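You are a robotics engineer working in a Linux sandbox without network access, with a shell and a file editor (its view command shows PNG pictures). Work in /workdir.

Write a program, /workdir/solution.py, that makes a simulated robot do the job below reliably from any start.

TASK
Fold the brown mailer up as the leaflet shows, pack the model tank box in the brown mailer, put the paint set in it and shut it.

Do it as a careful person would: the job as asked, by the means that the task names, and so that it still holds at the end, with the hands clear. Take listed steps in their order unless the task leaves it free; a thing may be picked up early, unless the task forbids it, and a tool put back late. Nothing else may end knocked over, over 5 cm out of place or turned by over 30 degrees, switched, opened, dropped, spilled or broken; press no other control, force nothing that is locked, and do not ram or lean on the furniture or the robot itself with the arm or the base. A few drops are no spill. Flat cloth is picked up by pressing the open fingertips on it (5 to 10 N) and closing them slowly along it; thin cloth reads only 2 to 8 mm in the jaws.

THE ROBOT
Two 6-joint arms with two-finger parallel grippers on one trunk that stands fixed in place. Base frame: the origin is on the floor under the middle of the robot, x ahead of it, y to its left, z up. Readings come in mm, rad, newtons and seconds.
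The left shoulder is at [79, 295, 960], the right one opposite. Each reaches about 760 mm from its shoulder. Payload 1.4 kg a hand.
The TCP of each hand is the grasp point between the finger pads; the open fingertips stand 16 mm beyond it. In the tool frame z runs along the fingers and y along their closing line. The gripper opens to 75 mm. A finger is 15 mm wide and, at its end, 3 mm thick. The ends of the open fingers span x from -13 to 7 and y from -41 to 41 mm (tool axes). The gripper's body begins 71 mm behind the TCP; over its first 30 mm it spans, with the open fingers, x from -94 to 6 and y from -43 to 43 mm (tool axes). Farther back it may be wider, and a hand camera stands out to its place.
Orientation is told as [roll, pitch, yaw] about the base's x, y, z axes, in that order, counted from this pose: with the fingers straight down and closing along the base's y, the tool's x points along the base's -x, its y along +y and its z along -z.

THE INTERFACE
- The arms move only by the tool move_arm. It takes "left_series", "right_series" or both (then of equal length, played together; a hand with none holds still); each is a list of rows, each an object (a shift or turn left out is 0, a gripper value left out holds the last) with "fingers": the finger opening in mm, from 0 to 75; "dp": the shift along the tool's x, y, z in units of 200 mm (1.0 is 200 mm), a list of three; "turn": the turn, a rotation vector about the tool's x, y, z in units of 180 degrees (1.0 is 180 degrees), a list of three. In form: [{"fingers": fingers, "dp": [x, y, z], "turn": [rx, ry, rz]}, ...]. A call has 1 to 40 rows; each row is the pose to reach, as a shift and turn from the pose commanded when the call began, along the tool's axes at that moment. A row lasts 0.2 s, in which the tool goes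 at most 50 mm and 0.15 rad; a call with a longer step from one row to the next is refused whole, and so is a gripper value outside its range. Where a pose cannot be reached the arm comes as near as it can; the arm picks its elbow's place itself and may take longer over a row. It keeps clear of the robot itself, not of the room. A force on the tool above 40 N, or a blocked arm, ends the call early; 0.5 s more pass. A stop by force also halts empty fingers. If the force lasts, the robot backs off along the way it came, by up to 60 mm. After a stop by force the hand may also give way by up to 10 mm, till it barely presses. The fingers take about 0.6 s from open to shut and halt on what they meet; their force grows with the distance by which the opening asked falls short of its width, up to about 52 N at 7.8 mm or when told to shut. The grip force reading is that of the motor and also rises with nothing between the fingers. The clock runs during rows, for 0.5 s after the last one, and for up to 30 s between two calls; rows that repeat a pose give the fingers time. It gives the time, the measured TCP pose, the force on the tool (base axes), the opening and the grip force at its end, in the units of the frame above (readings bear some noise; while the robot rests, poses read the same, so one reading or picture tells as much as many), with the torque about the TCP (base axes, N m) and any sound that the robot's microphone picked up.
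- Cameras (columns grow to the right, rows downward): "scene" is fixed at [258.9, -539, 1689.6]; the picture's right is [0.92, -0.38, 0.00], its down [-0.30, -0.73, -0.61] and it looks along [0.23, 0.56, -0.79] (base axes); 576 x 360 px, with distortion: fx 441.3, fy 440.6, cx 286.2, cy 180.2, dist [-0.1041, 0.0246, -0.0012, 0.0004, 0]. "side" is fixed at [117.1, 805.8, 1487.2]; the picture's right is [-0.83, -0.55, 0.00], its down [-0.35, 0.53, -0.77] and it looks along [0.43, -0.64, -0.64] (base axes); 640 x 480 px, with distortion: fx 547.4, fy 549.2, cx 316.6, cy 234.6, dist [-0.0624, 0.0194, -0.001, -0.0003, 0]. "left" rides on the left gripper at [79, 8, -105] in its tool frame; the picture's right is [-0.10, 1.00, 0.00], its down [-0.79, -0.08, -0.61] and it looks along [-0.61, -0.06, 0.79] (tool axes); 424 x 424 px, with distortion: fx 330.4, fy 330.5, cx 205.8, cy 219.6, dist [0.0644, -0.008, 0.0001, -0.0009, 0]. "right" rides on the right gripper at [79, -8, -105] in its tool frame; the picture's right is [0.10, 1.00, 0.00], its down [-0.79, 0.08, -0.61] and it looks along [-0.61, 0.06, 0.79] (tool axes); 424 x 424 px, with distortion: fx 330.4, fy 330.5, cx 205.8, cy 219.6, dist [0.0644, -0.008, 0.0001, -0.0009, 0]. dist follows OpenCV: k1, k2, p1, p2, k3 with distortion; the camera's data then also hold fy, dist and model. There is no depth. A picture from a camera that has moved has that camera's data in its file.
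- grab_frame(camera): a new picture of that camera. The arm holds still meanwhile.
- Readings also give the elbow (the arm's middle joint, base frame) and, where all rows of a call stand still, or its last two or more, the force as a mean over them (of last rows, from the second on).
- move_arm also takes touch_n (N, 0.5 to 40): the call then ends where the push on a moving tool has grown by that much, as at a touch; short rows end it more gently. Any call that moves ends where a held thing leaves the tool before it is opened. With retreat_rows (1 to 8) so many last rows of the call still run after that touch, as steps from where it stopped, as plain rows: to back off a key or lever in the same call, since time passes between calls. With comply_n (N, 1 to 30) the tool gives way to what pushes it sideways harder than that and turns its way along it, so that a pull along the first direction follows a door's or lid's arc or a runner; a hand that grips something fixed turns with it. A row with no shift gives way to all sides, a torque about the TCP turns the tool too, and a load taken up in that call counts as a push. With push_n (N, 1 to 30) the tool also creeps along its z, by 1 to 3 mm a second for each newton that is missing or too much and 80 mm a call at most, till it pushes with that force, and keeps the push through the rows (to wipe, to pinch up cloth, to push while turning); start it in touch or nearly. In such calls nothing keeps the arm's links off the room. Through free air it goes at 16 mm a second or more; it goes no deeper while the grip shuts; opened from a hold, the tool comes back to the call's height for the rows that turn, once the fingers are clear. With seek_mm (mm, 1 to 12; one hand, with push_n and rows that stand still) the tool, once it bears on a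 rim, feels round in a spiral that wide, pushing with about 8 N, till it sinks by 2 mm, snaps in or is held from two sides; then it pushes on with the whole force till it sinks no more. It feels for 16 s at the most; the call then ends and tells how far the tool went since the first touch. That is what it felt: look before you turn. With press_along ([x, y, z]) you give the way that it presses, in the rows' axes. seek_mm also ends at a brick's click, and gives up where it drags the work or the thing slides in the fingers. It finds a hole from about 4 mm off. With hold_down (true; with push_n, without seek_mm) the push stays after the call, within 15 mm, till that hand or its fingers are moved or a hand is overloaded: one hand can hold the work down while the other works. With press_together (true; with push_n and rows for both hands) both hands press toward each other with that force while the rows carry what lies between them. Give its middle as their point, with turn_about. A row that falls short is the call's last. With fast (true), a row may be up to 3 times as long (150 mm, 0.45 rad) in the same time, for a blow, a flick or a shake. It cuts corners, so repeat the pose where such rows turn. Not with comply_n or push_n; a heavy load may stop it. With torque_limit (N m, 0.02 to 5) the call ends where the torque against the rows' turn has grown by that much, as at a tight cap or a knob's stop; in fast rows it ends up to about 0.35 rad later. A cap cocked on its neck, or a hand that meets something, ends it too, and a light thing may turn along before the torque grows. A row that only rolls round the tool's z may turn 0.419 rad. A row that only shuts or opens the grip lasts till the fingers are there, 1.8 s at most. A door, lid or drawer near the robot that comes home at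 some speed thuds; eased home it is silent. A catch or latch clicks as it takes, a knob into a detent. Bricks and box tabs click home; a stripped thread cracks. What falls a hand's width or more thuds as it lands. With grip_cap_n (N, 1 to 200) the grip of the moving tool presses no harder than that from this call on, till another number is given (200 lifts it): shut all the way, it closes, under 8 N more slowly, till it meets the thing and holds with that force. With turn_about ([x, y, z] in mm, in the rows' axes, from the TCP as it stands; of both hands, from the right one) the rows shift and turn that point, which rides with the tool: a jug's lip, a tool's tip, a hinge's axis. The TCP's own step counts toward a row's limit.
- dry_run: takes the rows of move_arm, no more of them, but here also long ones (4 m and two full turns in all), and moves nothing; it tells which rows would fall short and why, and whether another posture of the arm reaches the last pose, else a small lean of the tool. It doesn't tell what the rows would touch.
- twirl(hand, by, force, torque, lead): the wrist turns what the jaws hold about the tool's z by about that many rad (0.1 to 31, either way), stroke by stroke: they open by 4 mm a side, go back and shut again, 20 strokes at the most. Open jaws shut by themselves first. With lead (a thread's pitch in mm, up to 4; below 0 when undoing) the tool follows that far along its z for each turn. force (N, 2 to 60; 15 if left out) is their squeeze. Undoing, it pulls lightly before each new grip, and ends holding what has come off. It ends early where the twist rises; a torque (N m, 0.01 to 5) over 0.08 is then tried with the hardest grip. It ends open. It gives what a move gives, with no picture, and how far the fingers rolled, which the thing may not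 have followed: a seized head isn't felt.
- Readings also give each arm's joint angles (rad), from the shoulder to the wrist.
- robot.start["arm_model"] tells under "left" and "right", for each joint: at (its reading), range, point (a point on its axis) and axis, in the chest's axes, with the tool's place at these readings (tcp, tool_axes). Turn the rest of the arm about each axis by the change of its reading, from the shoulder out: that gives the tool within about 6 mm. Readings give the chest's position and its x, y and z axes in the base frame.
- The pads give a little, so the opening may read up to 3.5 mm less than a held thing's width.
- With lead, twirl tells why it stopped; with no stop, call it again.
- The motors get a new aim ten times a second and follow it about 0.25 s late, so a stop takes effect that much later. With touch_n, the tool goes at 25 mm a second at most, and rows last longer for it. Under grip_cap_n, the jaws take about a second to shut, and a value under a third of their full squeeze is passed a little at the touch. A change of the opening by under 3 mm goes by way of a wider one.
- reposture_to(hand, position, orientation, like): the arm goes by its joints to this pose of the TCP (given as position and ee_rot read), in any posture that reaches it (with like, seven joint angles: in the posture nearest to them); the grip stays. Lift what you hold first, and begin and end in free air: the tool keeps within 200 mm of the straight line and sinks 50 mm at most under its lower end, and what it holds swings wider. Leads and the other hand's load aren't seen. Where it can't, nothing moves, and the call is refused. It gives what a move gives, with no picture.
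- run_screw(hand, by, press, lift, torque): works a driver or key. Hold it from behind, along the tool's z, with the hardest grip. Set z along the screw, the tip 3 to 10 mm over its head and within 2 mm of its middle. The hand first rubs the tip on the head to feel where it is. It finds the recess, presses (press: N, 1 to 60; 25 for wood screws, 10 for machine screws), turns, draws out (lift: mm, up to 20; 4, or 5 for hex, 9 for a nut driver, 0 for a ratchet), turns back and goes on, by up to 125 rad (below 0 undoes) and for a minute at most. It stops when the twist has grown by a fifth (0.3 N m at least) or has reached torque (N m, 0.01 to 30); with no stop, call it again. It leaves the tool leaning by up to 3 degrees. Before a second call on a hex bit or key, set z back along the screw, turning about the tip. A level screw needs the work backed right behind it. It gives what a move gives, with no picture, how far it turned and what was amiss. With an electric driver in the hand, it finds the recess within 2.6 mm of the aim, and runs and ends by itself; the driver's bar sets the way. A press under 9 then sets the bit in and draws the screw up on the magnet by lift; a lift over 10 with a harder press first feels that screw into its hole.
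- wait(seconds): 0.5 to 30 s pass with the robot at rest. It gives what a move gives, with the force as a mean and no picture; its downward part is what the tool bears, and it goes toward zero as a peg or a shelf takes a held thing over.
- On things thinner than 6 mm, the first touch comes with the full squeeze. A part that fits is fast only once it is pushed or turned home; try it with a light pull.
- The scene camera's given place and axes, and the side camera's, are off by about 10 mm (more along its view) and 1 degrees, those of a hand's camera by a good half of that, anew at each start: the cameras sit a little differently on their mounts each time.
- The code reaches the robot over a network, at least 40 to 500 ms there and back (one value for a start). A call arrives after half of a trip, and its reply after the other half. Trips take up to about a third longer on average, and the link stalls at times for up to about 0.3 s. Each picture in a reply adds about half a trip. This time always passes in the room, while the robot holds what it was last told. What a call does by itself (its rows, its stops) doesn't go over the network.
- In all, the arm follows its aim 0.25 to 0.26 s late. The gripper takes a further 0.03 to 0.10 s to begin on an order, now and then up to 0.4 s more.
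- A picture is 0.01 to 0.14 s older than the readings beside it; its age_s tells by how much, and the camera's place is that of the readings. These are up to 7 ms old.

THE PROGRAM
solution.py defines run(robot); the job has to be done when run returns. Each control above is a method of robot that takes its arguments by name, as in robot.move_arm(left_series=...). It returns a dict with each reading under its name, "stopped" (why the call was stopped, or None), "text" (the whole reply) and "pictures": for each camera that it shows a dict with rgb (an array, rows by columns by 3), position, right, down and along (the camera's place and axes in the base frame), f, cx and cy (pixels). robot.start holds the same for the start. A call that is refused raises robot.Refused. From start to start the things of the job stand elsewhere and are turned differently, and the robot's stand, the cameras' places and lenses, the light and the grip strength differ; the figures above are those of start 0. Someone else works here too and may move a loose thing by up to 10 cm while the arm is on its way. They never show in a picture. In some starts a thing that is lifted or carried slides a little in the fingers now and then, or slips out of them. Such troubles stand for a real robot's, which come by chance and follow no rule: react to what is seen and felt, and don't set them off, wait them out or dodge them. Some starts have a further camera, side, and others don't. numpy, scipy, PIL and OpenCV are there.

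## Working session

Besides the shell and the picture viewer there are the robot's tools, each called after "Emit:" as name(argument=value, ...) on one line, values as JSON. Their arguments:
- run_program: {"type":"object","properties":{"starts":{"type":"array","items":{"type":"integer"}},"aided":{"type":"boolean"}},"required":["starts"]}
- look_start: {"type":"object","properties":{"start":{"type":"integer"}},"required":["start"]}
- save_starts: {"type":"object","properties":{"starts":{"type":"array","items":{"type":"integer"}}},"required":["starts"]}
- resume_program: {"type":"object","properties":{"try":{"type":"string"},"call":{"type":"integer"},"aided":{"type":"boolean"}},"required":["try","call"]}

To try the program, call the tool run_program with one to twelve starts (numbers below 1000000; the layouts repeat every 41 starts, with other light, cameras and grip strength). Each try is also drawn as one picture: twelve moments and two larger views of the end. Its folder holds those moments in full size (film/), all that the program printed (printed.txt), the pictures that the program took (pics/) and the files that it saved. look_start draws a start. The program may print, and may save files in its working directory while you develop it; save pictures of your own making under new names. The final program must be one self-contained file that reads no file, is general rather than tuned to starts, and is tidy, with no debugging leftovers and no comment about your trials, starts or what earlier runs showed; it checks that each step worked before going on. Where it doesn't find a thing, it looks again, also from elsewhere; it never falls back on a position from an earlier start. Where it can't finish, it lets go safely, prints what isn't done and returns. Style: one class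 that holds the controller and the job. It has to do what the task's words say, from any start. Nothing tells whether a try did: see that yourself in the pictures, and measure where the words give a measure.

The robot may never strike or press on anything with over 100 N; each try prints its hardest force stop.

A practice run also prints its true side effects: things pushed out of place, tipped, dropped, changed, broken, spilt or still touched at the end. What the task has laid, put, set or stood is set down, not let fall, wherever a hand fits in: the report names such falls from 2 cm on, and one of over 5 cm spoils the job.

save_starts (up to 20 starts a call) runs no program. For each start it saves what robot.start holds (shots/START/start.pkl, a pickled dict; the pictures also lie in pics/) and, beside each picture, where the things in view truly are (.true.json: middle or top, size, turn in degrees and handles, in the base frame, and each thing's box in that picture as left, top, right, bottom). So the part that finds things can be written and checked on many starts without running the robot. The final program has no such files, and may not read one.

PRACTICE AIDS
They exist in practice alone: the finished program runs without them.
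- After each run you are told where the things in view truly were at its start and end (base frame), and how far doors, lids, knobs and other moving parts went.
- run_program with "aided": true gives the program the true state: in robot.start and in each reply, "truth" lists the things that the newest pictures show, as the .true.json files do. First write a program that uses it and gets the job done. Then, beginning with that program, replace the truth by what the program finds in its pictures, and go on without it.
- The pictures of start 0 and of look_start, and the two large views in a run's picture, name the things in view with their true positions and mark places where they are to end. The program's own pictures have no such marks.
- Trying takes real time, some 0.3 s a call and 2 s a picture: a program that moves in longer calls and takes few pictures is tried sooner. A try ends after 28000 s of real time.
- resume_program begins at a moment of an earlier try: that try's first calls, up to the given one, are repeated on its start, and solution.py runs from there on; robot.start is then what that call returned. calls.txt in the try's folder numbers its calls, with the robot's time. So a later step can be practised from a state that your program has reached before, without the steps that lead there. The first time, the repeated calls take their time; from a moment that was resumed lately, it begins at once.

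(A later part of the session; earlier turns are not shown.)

```bash
cd /workdir; ls; ls src dev; cat src/a_head.py src/b_arm.py
```

```text
dev
pics
runs
shots
solution.py
src
start0
dev:
cal.py
cal2.py
calfit.pkl
caps.npy
common.py
common_old.py
common_old2.py
e1.py
e10.py
e2.py
e3.py
e4.py
e5.py
e6.py
e7.py
e8.py
e9.py
fing.py
fitc.py
flat.py
geom.py
go.sh
harness.py
kin.py
lib0.py
mk.py
mock.py
mont.py
p.sh
rd.py
rect.py
rect2.py
s1.py
s10.py
s11.py
s12.py
s13.py
s14.py
s15.py
s16.py
s17.py
s2.py
s3.py
s4.py
s5.py
s6.py
s7.py
s8.py
s9.py
scan.py
survey.py
t1.py
top.py
zoom.py

src:
a_head.py
b_arm.py
c_model.py
d_see.py
e_job.py
z_tail.py
"""Folds the mailer blank, packs the tank box and the paint set in it and shuts it.

Mailer frame: u to the right, v towards the lid, z up from the underside of the base (mm).
Hand poses are written for the right hand in that frame and mirrored for the left one.
"""
from collections import namedtuple

import cv2
import numpy as np
from scipy.ndimage import gaussian_filter, gaussian_filter1d, map_coordinates
from scipy.spatial.transform import Rotation

HANDS = ("left", "right")
SIDE = {"left": -1, "right": 1}
OTHER = {"left": "right", "right": "left"}
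U, V, Z = np.eye(3)
TABLE = 750.0
CARD = 3.0
DOWN = np.diag([-1.0, 1.0, -1.0])               # the tool's axes at zero roll, pitch and yaw
JOINTS = [0, 1, 3, 4, 5, 6]
STIFFNESS = np.array([72.0, 68.0, 67.0, 11.5, 12.0, 10.0])      # N m / rad
SLACK = np.radians([0.18, 0.68, 0.40, 0.27, 0.34, 0.30])        # by which a joint trails its aim
FLEX = np.radians([0.0, 0.08, 0.15, 0.45, 0.0, 0.0])            # per N m, unseen by the readings
TIP = np.array([0.0, 0.0, 15.5])
POINT = np.array([5.0, 0.0, 15.3])              # the fingertips' leading corner
WALL = 60.3
WING = 29.0                                     # the most that the wing is bent while it serves as a handle
# The hand's yaw, pitch, roll and swing while an ear passes 0, 25, 50 and 90 degrees.
EAR_TILTS = {"back": ((-30, -10, 10, 12), (51, 49, 47, 46), (0, 8, 20, 26), (-15, -10, 0, 0)),
             "front": ((0, 0, 0, 0), (45, 45, 45, 45), (4, 4, 4, -2), (0, 0, 0, 0))}

# Right half of the blank: name, parent, point on the crease, direction across it, outline.
# The outline runs anticlockwise from one end of the crease to the other.
PANELS = [
    ("front", "base", (0, -51.5), (0, -1), [(-86.5, -51.5), (-86.5, -111.8), (86.5, -111.8), (86.5, -51.5)]),
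    ("back", "base", (0, 51.5), (0, 1), [(86.5, 51.5), (86.5, 112.4), (-86.5, 112.4), (-86.5, 51.5)]),
    ("lid", "back", (0, 112.4), (0, 1), [(77.2, 112.4), (77.2, 212.1), (-77.2, 212.1), (-77.2, 112.4)]),
    ("tuck", "lid", (0, 212.1), (0, 1), [(73, 212.1), (73, 250), (70.5, 259), (64, 265.4), (55, 268), (-55, 268),
                                         (-64, 265.4), (-70.5, 259), (-73, 250), (-73, 212.1)]),
    ("front ear", "front", (85, -80), (1, 0), [(85, -110), (109, -108.5), (133, -94), (133, -58), (130, -55), (85, -54.5)]),
    ("back ear", "back", (85, 80), (1, 0), [(85, 54.5), (130, 55), (133, 58), (133, 94), (109, 108.5), (85, 110)]),
    ("outer", "base", (88.3, 0), (1, 0), [(88.3, -53), (149.4, -53), (149.4, 53), (88.3, 53)]),
    ("top", "outer", (149.4, 0), (1, 0), [(149.4, -49.2), (156.1, -49.2), (156.1, 49.2), (149.4, 49.2)]),
    ("inner", "top", (156.1, 0), (1, 0), [(156.1, -49), (216, -46), (216, 46), (156.1, 49)]),
    ("wing", "lid", (77.2, 160), (1, 0), [(77.2, 115), (90, 117.8), (100, 122.7), (110.3, 130.6), (120.3, 141.7),
                                          (130.2, 157), (130, 187.5), (77.2, 206.5)]),
]
BASE = [(-88.3, -51.5), (88.3, -51.5), (88.3, 51.5), (-88.3, 51.5)]

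# Layout of the estimated state: joint zeros, camera mounts, the mailer's pose, its folds, one picture's own error.
ZERO = {"left": slice(0, 6), "right": slice(6, 12)}
MOUNT = {"left": slice(12, 18), "right": slice(18, 24), "scene": slice(24, 30), "side": slice(30, 36)}
POSE, FOLDS, WOBBLE = slice(36, 42), slice(42, 58), slice(58, 64)

Spot = namedtuple("Spot", "pose opening wrench")
Panel = namedtuple("Panel", "name parent pivot axis outline normals limits")


class Trouble(Exception):
    """A step did not go as planned."""


def turn(axis, degrees):
    return cv2.Rodrigues(np.radians(degrees) * np.asarray(axis, float))[0]


def frame(rotation=np.eye(3), position=(0, 0, 0)):
    pose = np.eye(4)
    pose[:3, :3], pose[:3, 3] = rotation, position
    return pose


def screw(x):
    return frame(cv2.Rodrigues(np.array(x[:3], float))[0], x[3:6])


def rotvec(rotation):
    return Rotation.from_matrix(rotation).as_rotvec()


def carry(pose, points):
    return np.asarray(points, float) @ pose[:3, :3].T + pose[:3, 3]


def inverse(pose):
    return frame(pose[:3, :3].T, -pose[:3, :3].T @ pose[:3, 3])


def unit(vectors):
    vectors = np.asarray(vectors, float)
    return vectors / (np.linalg.norm(vectors, axis=-1, keepdims=True) + 1e-12)


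def polar(degrees):
    return np.cos(np.radians(degrees)), np.sin(np.radians(degrees))


def near_pad(gap):
    """The tip of the pad on the -v side of a hand whose camera is towards +u."""
    return POINT + (0, gap / 2, 0)


def far_pad(gap):
    return POINT - (0, gap / 2, 0)


class MailerJob:
    def __init__(self, robot):
        self.robot = robot
        self.reading = robot.start
        self.arms = {hand: self.arm_model(hand) for hand in HANDS}
        self.aim = {hand: self.read_pose(hand) for hand in HANDS}
        self.joints = {hand: self.read_joints(hand) for hand in HANDS}
        self.drift = {hand: np.zeros(6) for hand in HANDS}
        self.wrench = {hand: np.zeros(6) for hand in HANDS}
        self.opening = {hand: 75.0 for hand in HANDS}
        self.panels = self.cut_panels()
        self.index = {panel.name: k for k, panel in enumerate(self.panels)}
        self.marks = self.edge_marks()
        self.state = np.zeros(64)
        self.spread = np.diag(np.r_[[0.04] * 12, ([0.012] * 3 + [5, 5, 8]) * 2, ([0.02] * 3 + [10, 10, 15]) * 2,
                                    [1e-4] * 28] ** 2)
        self.obstacles = []

    # ------------------------------------------------------------------ the arms

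    def arm_model(self, hand):
        model, start = self.robot.start["arm_model"][hand], self.robot.start
        chest = frame(np.array(start["chest axes"], float).T, start["chest position"])
        tool = frame(Rotation.from_matrix(np.array(model["tool_axes"]).T).as_matrix(), model["tcp"])
        return {"axes": unit(np.array(model["axis"])[JOINTS] @ chest[:3, :3].T),
                "points": carry(chest, np.array(model["point"])[JOINTS]), "tool": chest @ tool,
                "at": np.array(model["at"])[JOINTS], "range": np.array(model["range"])[JOINTS]}

    def read_pose(self, hand):
        rotation = Rotation.from_euler("xyz", self.reading[hand + "_ee_rot"]).as_matrix() @ DOWN
        return frame(rotation, self.reading[hand + "_position"])

    def read_joints(self, hand):
        return np.array(self.reading[hand + "_joint angles"], float)[JOINTS]

    def chain(self, hand, joints):
        """The tool's pose and each joint's axis and place, by the robot's own model."""
        arm, link, axes, points = self.arms[hand], np.eye(4), [], []
        for axis, point, angle in zip(arm["axes"], arm["points"], joints - arm["at"]):
            axes.append(link[:3, :3] @ axis)
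            points.append(carry(link, point))
            rotation = cv2.Rodrigues(axis * angle)[0]
            link = link @ frame(rotation, point - rotation @ point)
        return link @ arm["tool"], np.array(axes), np.array(points)

    def true_chain(self, hand, joints):
        """As chain, with the calibrated joint zeros and the sag under the arm's weight."""
        tool, axes, points = self.chain(hand, joints)
        weights = np.array([[1, 1, 0, 0, 0, 0], [1, 1, 1, 0, 0, 0], [1] * 6]) * np.array([[0.012], [0.008], [0.008]])
        levers = np.array([points[2], points[3], carry(tool, (-40, 0, -140))])[:, None] - points
        load = ((levers[..., 0] * axes[:, 1] - levers[..., 1] * axes[:, 0]) * weights).sum(0)
        return self.chain(hand, joints + self.state[ZERO[hand]] + FLEX * load)

    def tool(self, hand):
        return self.true_chain(hand, self.read_joints(hand))[0]

    def solve(self, hand, pose, joints=None):
        """Joint readings that truly bring the tool to the pose, and their least margin to a joint's end."""
        if joints is None:
            bearing = SIDE[hand] * np.arctan2(*(pose[:2, 3] - self.arms[hand]["points"][0, :2])[::-1])
            roll = SIDE[hand] * np.arctan2(pose[1, 0] + pose[0, 1], pose[1, 1] - pose[0, 0])
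            joints = np.array([bearing, 0.4, 1.6, 1.0, 1.57, (bearing + roll + np.pi) % (2 * np.pi) - np.pi])
        for _ in range(40):
            tool, axes, points = self.true_chain(hand, joints)
            error = np.r_[pose[:3, 3] - tool[:3, 3], 200 * rotvec(pose[:3, :3] @ tool[:3, :3].T)]
            if np.linalg.norm(error) < 0.05:
                ends = self.arms[hand]["range"]
                return joints, min((joints - ends[:, 0]).min(), (ends[:, 1] - joints).min())
            jacobian = np.vstack([np.cross(axes, tool[:3, 3] - points).T, 200 * axes.T])
            step = np.linalg.solve(jacobian.T @ jacobian + 10 * np.eye(6), jacobian.T @ error)
            joints = joints + step / max(1.0, np.abs(step).max() / 0.4)
        return joints, -1.0

    @staticmethod
    def spot(base, point, rotation, opening, at=TIP, push=(0, 0, 0)):
        """The hand with its point `at` on `point`, pushing there; given in the frame `base`, which may be a mirrored one."""
        axes, lever = base[:3, :3], rotation @ np.asarray(at, float)
        pose = frame(axes @ rotation @ np.diag([1.0, np.sign(np.linalg.det(axes)), 1.0]), carry(base, point - lever))
        force = axes @ np.asarray(push, float)
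        return Spot(pose, opening, np.r_[force, np.cross(axes @ lever, force) / 1000])

    def here(self, hand, shift=(0, 0, 0), opening=None):
        """Where the hand is meant to be now, shifted along the base's axes."""
        pose = frame(position=shift) @ self.true_chain(hand, self.joints[hand])[0]
        return Spot(pose, self.opening[hand] if opening is None else opening, np.zeros(6))

    def move(self, pace=30.0, rest=0, cap=None, **paths):
        """Takes the hands through their spots in straight lines, by up to `pace` mm a row."""
        paths = {hand: [path] if isinstance(path, Spot) else path for hand, path in paths.items()}
        last = {hand: self.here(hand)._replace(wrench=self.wrench[hand]) for hand in paths}
        joints = {hand: self.joints[hand] for hand in paths}
        tracks = {hand: [] for hand in paths}
        for k in range(max(map(len, paths.values()))):
            goal = {hand: path[min(k, len(path) - 1)] for hand, path in paths.items()}
            steps = {hand: inverse(last[hand].pose) @ goal[hand].pose for hand in paths}
            count = int(max(max(np.linalg.norm(step[:3, 3]) / pace, np.linalg.norm(rotvec(step[:3, :3])) / 0.12,
                                np.linalg.norm((goal[hand].wrench - last[hand].wrench)[:3]) / 8)
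                            for hand, step in steps.items())) + 1
            for hand, step in steps.items():
                for part in np.arange(1, count + 1) / count:
                    pose = last[hand].pose @ screw(part * np.r_[rotvec(step[:3, :3]), step[:3, 3]])
                    joints[hand], margin = self.solve(hand, pose, joints[hand])
                    if margin < 0.01:
                        raise Trouble(f"the {hand} hand cannot reach {np.round(pose[:3, 3])}")
                    wrench = (1 - part) * last[hand].wrench + part * goal[hand].wrench
                    tracks[hand].append((joints[hand], goal[hand].opening, wrench))
            last = goal
        self.play({hand: track + track[-1:] * rest for hand, track in tracks.items()}, cap)

    def land(self, hand, goal):
        """Sets the hand down on the spot first and only then loads it; gives by how much higher it came to rest."""
        self.move(pace=8, rest=1, **{hand: Spot(frame(position=-4 * Z) @ goal.pose, goal.opening, np.zeros(6))})
        rise = float(np.clip(self.tool(hand)[2, 3] - goal.pose[2, 3], -4, 4))
        self.move(rest=1, **{hand: goal._replace(pose=frame(position=rise * Z) @ goal.pose)})
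        return rise

    def leave(self, hand, *path, pace=15):
        """Unloads the hand where it is, and only then moves it away."""
        self.move(pace=pace, **{hand: [self.here(hand)] * 2 + list(path)})

    def play(self, tracks, cap=None):
        """Runs joint tracks, aiming beyond them by what the joints' friction and the wanted push take up."""
        aims = {}
        for hand, track in tracks.items():
            before, drift, aims[hand] = self.joints[hand], self.drift[hand], []
            for joints, opening, wrench in track:
                drift = np.clip(drift + 3 * (joints - before), -SLACK, SLACK)
                tool, axes, points = self.chain(hand, joints)
                torques = np.cross(axes, tool[:3, 3] - points) @ wrench[:3] / 1000 + axes @ wrench[3:]
                ends = self.arms[hand]["range"]
                aim = np.clip(joints + drift + torques / STIFFNESS, ends[:, 0] + 0.012, ends[:, 1] - 0.012)
                aims[hand].append(self.chain(hand, aim)[0])
                before = joints
            self.joints[hand], self.opening[hand], self.wrench[hand] = track[-1]
            self.drift[hand] = drift
        rows, last = [], dict(self.aim)
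        for k in range(len(track)):
            steps = {hand: inverse(last[hand]) @ aims[hand][k] for hand in tracks}
            steps = {hand: np.r_[rotvec(step[:3, :3]), step[:3, 3]] for hand, step in steps.items()}
            count = int(max(max(np.linalg.norm(s[:3]) / 0.148, np.linalg.norm(s[3:]) / 49.5) for s in steps.values())) + 1
            rows += [{hand: (last[hand] @ screw(steps[hand] * n / count), tracks[hand][k][1]) for hand in tracks}
                     for n in range(1, count + 1)]
            last = {hand: aims[hand][k] for hand in tracks}
        for first in range(0, len(rows), 40):
            self.send(rows[first:first + 40], cap)

    def send(self, rows, cap):
        orders = {} if cap is None else {"grip_cap_n": cap}
        for hand in rows[0]:
            steps = [(inverse(self.aim[hand]) @ row[hand][0], row[hand][1]) for row in rows]
            orders[hand + "_series"] = [{"fingers": float(opening), "dp": (step[:3, 3] / 200).tolist(),
                                         "turn": (rotvec(step[:3, :3]) / np.pi).tolist()} for step, opening in steps]
        self.reading = self.robot.move_arm(**orders)
        self.aim.update({hand: pose for hand, (pose, _) in rows[-1].items()})
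        if self.reading["stopped"] or "out of reach" in self.reading["text"]:
            self.regain()

    def regain(self):
        """After a call that fell short, takes the hands' true places for their aims."""
        cause = self.reading["stopped"] or "a pose was out of reach"
        for hand in HANDS:
            self.joints[hand], self.aim[hand] = self.read_joints(hand), self.read_pose(hand)
            self.drift[hand], self.wrench[hand] = np.zeros(6), np.zeros(6)
        raise Trouble(f"a move was cut short: {cause}")

    def settle(self, *hands):
        """Nudges hands in free air until they are within a millimetre or so of where they are meant to be."""
        for _ in range(2):
            tracks = {}
            for hand in hands:
                wanted, joints = self.joints[hand], self.read_joints(hand)
                miss = self.chain(hand, wanted)[0][:3, 3] - self.chain(hand, joints)[0][:3, 3]
                if np.linalg.norm(miss) > 1.3:
                    error, lead = wanted - joints, self.drift[hand] + wanted - joints
                    lead = np.where(lead * error > 0, np.maximum(abs(lead), 0.7 * SLACK), SLACK) * np.sign(error)
                    tracks[hand] = np.where(abs(error) > 0.001, lead, self.drift[hand])
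            if not tracks:
                return
            self.drift.update(tracks)
            self.send([{hand: (self.chain(hand, self.joints[hand] + lead)[0], self.opening[hand])
                        for hand, lead in tracks.items()}], None)

    def grip(self, hand, opening, cap=None, rest=0):
        self.play({hand: [(self.joints[hand], opening, self.wrench[hand])] * (1 + rest)}, cap)
        return self.reading[hand + "_opening"]

    # ------------------------------------------------------------------ keeping clear

    @staticmethod
    def hull(hand, opening):
        """Balls (x, y, z, radius) in tool axes that make up the hand."""
        rows = [(14, -3, 1.5), (5, -11, 2.5), (-4, -18, 3), (-16, -25, 4), (-30, -33, 5.5), (-45, -45, 7.5), (-62, -70, 10)]
        balls = [(x, side * (opening / 2 + r), z, r) for z, far, r in rows for side in (-1, 1)
                 for x in np.linspace(far, 7 - r, 2 + int(-far / 12))]
        balls += [(x, y, -86, 15) for x in np.linspace(-79, -9, 5) for y in (-28, -9, 9, 28)]
        balls += [(-44, 0, z, 35) for z in (-130, -160, -190)]
        balls += [(x, -8 * SIDE[hand], -105, r) for x, r in ((15, 12), (35, 12), (55, 12), (82, 24))]
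        return np.array(balls, float)

    def balls(self, hand, joints, opening):
        """The hand, wrist and forearm as balls in the base frame."""
        tool, axes, points = self.true_chain(hand, joints)
        hull = self.hull(hand, opening)
        wrist = points[4] - axes[4] * ((points[4] - points[3]) @ axes[4])
        arm = [np.r_[wrist + axes[4] * d, 35] for d in (-67, -33, 0, 33, 67)] + [np.r_[points[3], 54]]
        arm += [np.r_[points[3] + (points[2] - points[3]) * part, 32] for part in np.linspace(0.2, 1, 6)]
        return np.vstack([np.c_[carry(tool, hull[:, :3]), hull[:, 3]], arm])

    def card_gaps(self, balls):
        """For each panel, how far the nearest ball is from it."""
        gaps = []
        for panel, pose in zip(self.panels, self.panel_poses()):
            local = carry(inverse(pose), balls[:, :3])
            beside = np.maximum((local[:, :2] @ panel.normals.T - panel.limits).max(1), 0)
            gaps.append((np.hypot(beside, local[:, 2] - CARD / 2) - balls[:, 3]).min() - CARD / 2)
        return np.array(gaps)

    def room_gap(self, balls):
        """How far the balls are from the robot's own platform and from the things that stand about."""
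        gaps = []
        for pose, half in self.obstacles + [(frame(position=(0, 0, 840)), (172, 450, 25))]:
            beyond = np.maximum(np.abs(carry(inverse(pose), balls[:, :3])) - half, 0)
            gaps.append((np.linalg.norm(beyond, axis=1) - balls[:, 3]).min())
        return min(gaps)

    @staticmethod
    def arm_gap(one, two):
        return (np.linalg.norm(one[:, None, :3] - two[:, :3], axis=2) - one[:, 3:] - two[:, 3]).min()

    def gaps(self, hand, joints, opening):
        balls, other = self.balls(hand, joints, opening), OTHER[hand]
        return np.array([(balls[:, 2] - balls[:, 3]).min() - TABLE, self.card_gaps(balls).min(), self.room_gap(balls),
                         self.arm_gap(balls, self.balls(other, self.joints[other], self.opening[other]))])

    def route(self, hand, goal):
        """A joint track to the goal that keeps clear of everything: straight if it can be, else by way of higher poses."""
        start, (end, margin) = self.joints[hand], self.solve(hand, goal.pose)
        if margin < 0.01:
            raise Trouble(f"the {hand} hand cannot reach {np.round(goal.pose[:3, 3])}")
        openings = (self.opening[hand], goal.opening)
        ends = [self.gaps(hand, joints, opening) for joints, opening in zip((start, end), openings)]

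        def lifted(joints, rise, back):
            pose = self.true_chain(hand, joints)[0]
            inward = unit((self.arms[hand]["points"][0] - pose[:3, 3]) * (1, 1, 0))
            found, margin = self.solve(hand, frame(position=rise * Z + back * inward) @ pose, joints)
            return found if margin > 0.02 else None

        def leg(first, second):
            reach = np.linalg.norm(self.chain(hand, second)[0][:3, 3] - self.chain(hand, first)[0][:3, 3])
            return list(np.linspace(first, second, int(max(reach / 40, np.abs(second - first).max() / 0.12)) + 2)[1:])

        best = (-np.inf, None)
        for rise, back in ((0, 0), (40, 0), (80, 20), (60, 80), (130, 40), (110, 120), (200, 100), (180, 180)):
            vias = [lifted(joints, rise, back) for joints in (start, end)] if rise else []
            stops = [start] + [via for via in vias if via is not None] + [end]
            track = sum((leg(a, b) for a, b in zip(stops, stops[1:])), [])
            places = np.array([self.chain(hand, joints)[0][:3, 3] for joints in [start] + track])
            slack = np.inf
            for joints, place in zip(track, places[1:]):
                away = np.linalg.norm(place - places[[0, -1]], axis=1)
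                wanted = np.minimum(22, np.min([gap - 3 + 0.15 * d for gap, d in zip(ends, away)], axis=0))
                slack = min(slack, (self.gaps(hand, joints, goal.opening) - wanted).min())
                if slack < best[0]:
                    break
            if slack > best[0]:
                best = (slack, track)
            if slack >= 0:
                break
        if best[0] < -12:
            raise Trouble(f"the {hand} hand finds no clear way")
        return [(joints, goal.opening, np.zeros(6)) for joints in best[1]]

    def travel(self, **goals):
        """Takes the hands through free air to their goals, together where they stay apart."""
        tracks = {hand: self.route(hand, goal) for hand, goal in goals.items()}
        count = max(map(len, tracks.values()))
        tracks = {hand: track + track[-1:] * (count - len(track)) for hand, track in tracks.items()}
        if len(tracks) == 2 and min(self.arm_gap(self.balls("left", *a[:2]), self.balls("right", *b[:2]))
                                    for a, b in zip(tracks["left"], tracks["right"])) < 20:
            for hand, goal in goals.items():
                self.travel(**{hand: goal})
        else:
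            self.play({hand: track + track[-1:] for hand, track in tracks.items()})
```

```bash
cd /workdir; cat src/c_model.py src/d_see.py
```

```text
    # ------------------------------------------------------------------ the mailer's model

    @staticmethod
    def cut_panels():
        def panel(name, parent, pivot, across, outline):
            outline = np.array(outline, float)
            normals = unit((np.roll(outline, -1, 0) - outline) @ [[0, -1], [1, 0]])
            return Panel(name, parent, np.r_[pivot, CARD / 2], np.array([across[1], -across[0], 0.0]), outline, normals,
                         (normals * outline).sum(1))

        panels = [panel("base", None, (0, 0), (0, 0), BASE)] + [panel(*row) for row in PANELS[:4]]
        middle = [p.name for p in panels]
        for hand, side in SIDE.items():
            for name, parent, pivot, across, outline in PANELS[4:]:
                flip = np.array([side, 1])
                panels.append(panel(f"{hand} {name}", parent if parent in middle else f"{hand} {parent}",
                                    flip * pivot, flip * across, (flip * outline)[::side]))
        return panels

    def box(self):
        return frame(Rotation.from_euler("xyz", self.state[POSE][:3]).as_matrix(), self.state[POSE][3:])

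    def side(self, hand, pose=None):
        """The mailer's frame with u towards that hand."""
        return (self.box() if pose is None else pose) @ np.diag([SIDE[hand], 1.0, 1.0, 1.0])

    def crease(self, name, towards, poses=None):
        """A frame on the panel's crease that rides with its parent: u along it, the way of `towards`; v across it."""
        panel = self.panels[self.index[name]]
        pose = (self.panel_poses() if poses is None else poses)[self.index[panel.parent]]
        along = panel.axis * np.sign(pose[:3, :3] @ panel.axis @ towards)
        return pose @ frame(np.array([along, np.cross(Z, panel.axis), Z]).T, panel.pivot * (1, 1, 0))

    def fold(self, name):
        return np.degrees(self.state[FOLDS][self.index[name] - 1])

    def panel_poses(self):
        """For each panel, the pose that takes the flat blank's coordinates to the base frame."""
        poses = [self.box()]
        for panel, angle in zip(self.panels[1:], self.state[FOLDS]):
            rotation = cv2.Rodrigues(panel.axis * angle)[0]
            poses.append(poses[self.index[panel.parent]] @ frame(rotation, panel.pivot - rotation @ panel.pivot))
        return np.array(poses)

    def restart(self, where, values, deviations):
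        """Sets part of the state anew, unrelated to all that is known."""
        where = np.arange(len(self.state))[where]
        self.state[where] = values
        self.spread[where, :] = self.spread[:, where] = 0
        self.spread[where, where] = np.square(deviations)

    def expect(self, name, degrees, doubt):
        self.restart(FOLDS.start + self.index[name] - 1, np.radians(degrees), np.radians(doubt))

    def place(self, pose, doubt):
        """Takes the mailer to lie on the table about there."""
        yaw = np.arctan2(pose[1, 0], pose[0, 0])
        self.restart(POSE, [0, 0, yaw, pose[0, 3], pose[1, 3], TABLE], [1e-3, 1e-3, doubt / 150, doubt, doubt, 0.1])

    def edge_marks(self):
        """Points along the cut edges and the creases: panel, place, direction out of the panel, whether a crease."""
        marks = []
        for k, panel in enumerate(self.panels[1:], 1):
            corners = panel.outline
            for n, (first, second) in enumerate(zip(corners, np.roll(corners, -1, 0))):
                count = max(1, int(np.linalg.norm(second - first) / 5))
                for part in (np.arange(count) + 0.5) / count:
                    point, crease = first + part * (second - first), n == len(corners) - 1
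                    beyond = point + 2.5 * panel.normals[n]
                    joined = any((p.normals @ beyond < p.limits).all() for p in self.panels)
                    notch = np.hypot(point[0], point[1] + 112) < 13
                    slot = abs(abs(point[0]) - 88) < 3 and abs(point[1]) < 14 or abs(point[0]) > 215 and abs(point[1]) < 12
                    rim = crease and panel.name.endswith(("top", "inner"))
                    if (crease or not joined) and not (notch or slot or rim):
                        marks.append((k, *point, *panel.normals[n], crease))
        marks = np.array(marks)
        flat = np.zeros((len(marks), 1))
        owners = marks[:, 0].astype(int)
        moved = np.eye(len(self.panels), dtype=bool)
        for k, panel in enumerate(self.panels[1:], 1):
            moved[k] |= moved[self.index[panel.parent]]
        return {"panel": owners, "point": np.c_[marks[:, 1:3], flat + CARD / 2], "out": np.c_[marks[:, 3:5], flat],
                "crease": marks[:, 5] > 0, "moved": moved[owners, 1:]}

    # ------------------------------------------------------------------ seeing

    def snap(self, camera):
        return self.prepare(camera, self.robot.grab_frame(camera=camera)["pictures"][camera])

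    def prepare(self, camera, picture):
        axes = Rotation.from_matrix(np.array([picture[key] for key in ("right", "down", "along")]).T).as_matrix()
        shot = {"camera": camera, "pose": frame(axes, picture["position"]), "rgb": picture["rgb"],
                "focal": np.array([picture["f"], picture.get("fy", picture["f"])]),
                "centre": np.array([picture["cx"], picture["cy"]]), "dist": np.array(picture.get("dist", np.zeros(5)))}
        if camera in HANDS:
            shot.update(joints=self.read_joints(camera), opening=self.opening[camera],
                        pose=inverse(self.read_pose(camera)) @ shot["pose"])
        colour = gaussian_filter(picture["rgb"].astype(np.float32), (0.7, 0.7, 0))
        red, green, blue = colour.transpose(2, 0, 1)
        shot.update(red=red, brown=red - blue, card=(red - blue > 0.28 * red) & (green > 0.6 * red) & (red > 45))
        return shot

    def camera_pose(self, shot):
        """The camera's true pose, and how each of its unknowns would move it (turn, shift at the origin)."""
        camera, twists = shot["camera"], np.zeros((len(self.state), 6))
        pose = shot["pose"]
        if camera in HANDS:
            tool, axes, points = self.true_chain(camera, shot["joints"])
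            twists[ZERO[camera]] = np.c_[axes, np.cross(points, axes)]
            pose = tool @ pose
        for where in (MOUNT[camera], WOBBLE):
            pose = pose @ screw(self.state[where])
            axes = pose[:3, :3].T
            twists[where] = np.block([[axes, np.cross(pose[:3, 3], axes)], [np.zeros((3, 3)), axes]])
        return pose, twists

    @staticmethod
    def project(shot, pose, points):
        local = carry(inverse(pose), points)
        x, y = (local[..., k] / np.maximum(local[..., 2], 1.0) for k in (0, 1))
        k1, k2, p1, p2, _ = shot["dist"]
        r2 = np.minimum(x * x + y * y, 1.5)
        radial = 1 + k1 * r2 + k2 * r2 * r2
        return np.stack([x * radial + 2 * p1 * x * y + p2 * (r2 + 2 * x * x),
                         y * radial + 2 * p2 * x * y + p1 * (r2 + 2 * y * y)], -1) * shot["focal"] + shot["centre"]

    @staticmethod
    def sample(image, pixels):
        return map_coordinates(image, [pixels[..., 1], pixels[..., 0]], order=1, mode="nearest")

    def learn_fingertips(self, shot):
        """Finds the two open fingertips in a hand's picture, which tells where its camera sits."""
        where, level = MOUNT[shot["camera"]], np.median(shot["red"][shot["card"]]) if shot["card"].any() else 150
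        tips = np.array([(6.0, side * (shot["opening"] / 2 + 1.4), 14.0) for side in (-1, 1)])

        def pixels(mount):
            return self.project(shot, shot["pose"] @ screw(mount), tips)

        for k, guess in enumerate(pixels(self.state[where])):
            left, top = np.maximum(guess.astype(int) - (35, 40), 0)
            window = cv2.resize(shot["red"][top:top + 90, left:left + 70], None, fx=4, fy=4, interpolation=cv2.INTER_CUBIC)
            finger = np.percentile(window[-60:], 10)
            dark = cv2.morphologyEx((window < (finger + level) / 2).astype(np.uint8), cv2.MORPH_OPEN, np.ones((7, 7)))
            labels = cv2.connectedComponents(dark)[1]
            rows, columns = np.nonzero((labels == np.bincount(labels[-1], dark[-1]).argmax()) & (dark > 0))
            if len(rows) < 2000 or rows.min() < 8 or np.ptp(columns[rows < rows.min() + 28]) > 50:
                continue
            seen = np.array([columns[rows < rows.min() + 8].mean() - 1.5, rows.min() - 2]) / 4 + (left, top)
            now = pixels(self.state[where])[k]
            slope = np.zeros((2, len(self.state)))
            slope[:, where] = np.array([(pixels(self.state[where] + d)[k] - now) / 1e-4 for d in 1e-4 * np.eye(6)]).T
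            doubt = slope @ self.spread @ slope.T + 0.7 ** 2 * np.eye(2)
            if (seen - now) @ np.linalg.solve(doubt, seen - now) < 20:
                gain = self.spread @ slope.T @ np.linalg.inv(doubt)
                self.state += gain @ (seen - now)
                self.spread -= gain @ slope @ self.spread

    def place_marks(self, eye, chosen=slice(None)):
        """The marks in the base frame, on the face that is turned to the eye, with their directions out and along."""
        poses = self.panel_poses()[self.marks["panel"][chosen]]
        points = np.einsum("nij,nj->ni", poses[:, :3, :3], self.marks["point"][chosen]) + poses[:, :3, 3]
        out, face = np.einsum("nij,nj->ni", poses[:, :3, :3], self.marks["out"][chosen]), poses[:, :3, 2]
        face = face * np.sign(((eye - points) * face).sum(1))[:, None]
        return points + face * CARD / 2, out, face

    def hidden(self, eye, points):
        """Which points some panel hides from the eye."""
        hidden = np.zeros(len(points), bool)
        for panel, pose in zip(self.panels, self.panel_poses()):
            start, ends = carry(inverse(pose), eye), carry(inverse(pose), points)
            part = (CARD / 2 - start[2]) / (ends[:, 2] - start[2] + 1e-9)
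            hits = start[:2] + part[:, None] * (ends[:, :2] - start[:2])
            hidden |= (part > 0) & (part < 1) & ((hits @ panel.normals.T - panel.limits).max(1) < 0)
        return hidden

    def find_edges(self, shot, reach):
        """Looks across each mark in view for its edge; gives the marks, the edges' pixels and their normals."""
        pose = self.camera_pose(shot)[0]
        points, out, face = self.place_marks(pose[:3, 3])
        pixels = self.project(shot, pose, points)
        normals = unit((self.project(shot, pose, points + np.cross(face, out)) - pixels) @ [[0, -1], [1, 0]])
        normals *= np.sign(((self.project(shot, pose, points + out) - pixels) * normals).sum(1))[:, None]
        size = np.array(shot["red"].shape[::-1])
        seen = ((points - pose[:3, 3]) @ pose[:3, 2] > 30) & (np.abs(pixels - size / 2) < size / 2 - 3).all(1)
        chosen = np.nonzero(seen & ~self.hidden(pose[:3, 3], points))[0]
        steps = np.arange(-reach - 8, reach + 8.01, 0.5)
        lines = pixels[chosen, None] + normals[chosen, None] * steps[:, None]
        inside = (np.abs(lines - size / 2) < size / 2 - 3).all(-1)
        brown, red = self.sample(shot["brown"], lines), self.sample(shot["red"], lines)
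        level = np.median(shot["brown"][shot["card"]]) if shot["card"].any() else 50.0
        score = -2 * gaussian_filter1d(brown, 1.5, order=1, axis=1) / level
        score *= (np.roll(brown, 8, 1) > 0.6 * level) & (np.roll(brown, -12, 1) < 0.5 * level) & (np.roll(red, -14, 1) > 75)
        valley = 150 * gaussian_filter1d(np.log(red + 1), 4, order=2, axis=1) * (brown.min(1) > 0.55 * level)[:, None]
        score = np.where(self.marks["crease"][chosen, None], valley * (reach <= 8), score)
        score *= (np.abs(steps) <= reach) & np.roll(inside, -14, 1) & np.roll(inside, 8, 1)
        best = (score * (1 - 0.3 * np.abs(steps) / reach)).argmax(1).clip(1, len(steps) - 2)
        before, peak, after = (score[np.arange(len(best)), best + k] for k in (-1, 0, 1))
        offsets = steps[best] + 0.5 * np.clip(0.5 * (before - after) / (before - 2 * peak + after - 1e-9), -0.5, 0.5)
        found = (peak > 0.08) & (np.abs(offsets) < reach - 0.3)
        chosen = chosen[found]
        return chosen, pixels[chosen] + normals[chosen] * offsets[found, None], normals[chosen]

    def edge_errors(self, shot, chosen, edges, normals):
        """How far the marks lie from their edges (pixels), and how that changes with the state."""
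        pose, twists = self.camera_pose(shot)
        points = self.place_marks(pose[:3, 3], chosen)[0]
        pixels = self.project(shot, pose, points)
        slopes = np.stack([((self.project(shot, pose, points + 0.01 * axis) - pixels) * normals).sum(1) / 0.01
                           for axis in np.eye(3)], 1)
        poses = self.panel_poses()
        axes = np.array([poses[0][:3, 0], poses[0][:3, 1], Z])
        twists = -twists
        twists[POSE] = np.block([[axes, np.cross(poses[0][:3, 3], axes)], [np.zeros((3, 3)), np.eye(3)]])
        for k, (panel, link) in enumerate(zip(self.panels[1:], poses[1:]), FOLDS.start):
            axis = link[:3, :3] @ panel.axis
            twists[k] = np.r_[axis, np.cross(carry(link, panel.pivot), axis)]
        jacobian = np.c_[np.cross(points, slopes), slopes] @ twists.T
        jacobian[:, FOLDS] *= self.marks["moved"][chosen]
        return ((pixels - edges) * normals).sum(1), jacobian

    def fit(self, shot, reaches):
        """Draws the state towards the edges in the picture; gives the number of marks that then lie on an edge."""
        self.restart(WOBBLE, 0, [0.004] * 3 + [0.9] * 3)
        prior, knowledge = self.state.copy(), np.linalg.inv(self.spread)
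        for reach in reaches:
            edges, scale = self.find_edges(shot, reach), max(0.8, reach / 4)
            for _ in range(3):
                errors, jacobian = self.edge_errors(shot, *edges)
                weights = 1 / (scale ** 2 + errors ** 2)
                curvature = knowledge + jacobian.T @ (jacobian * weights[:, None])
                self.state -= np.linalg.solve(curvature, jacobian.T @ (errors * weights) + knowledge @ (self.state - prior))
        self.spread = np.linalg.inv(curvature)
        return int((np.abs(errors) < 1.2).sum())
```

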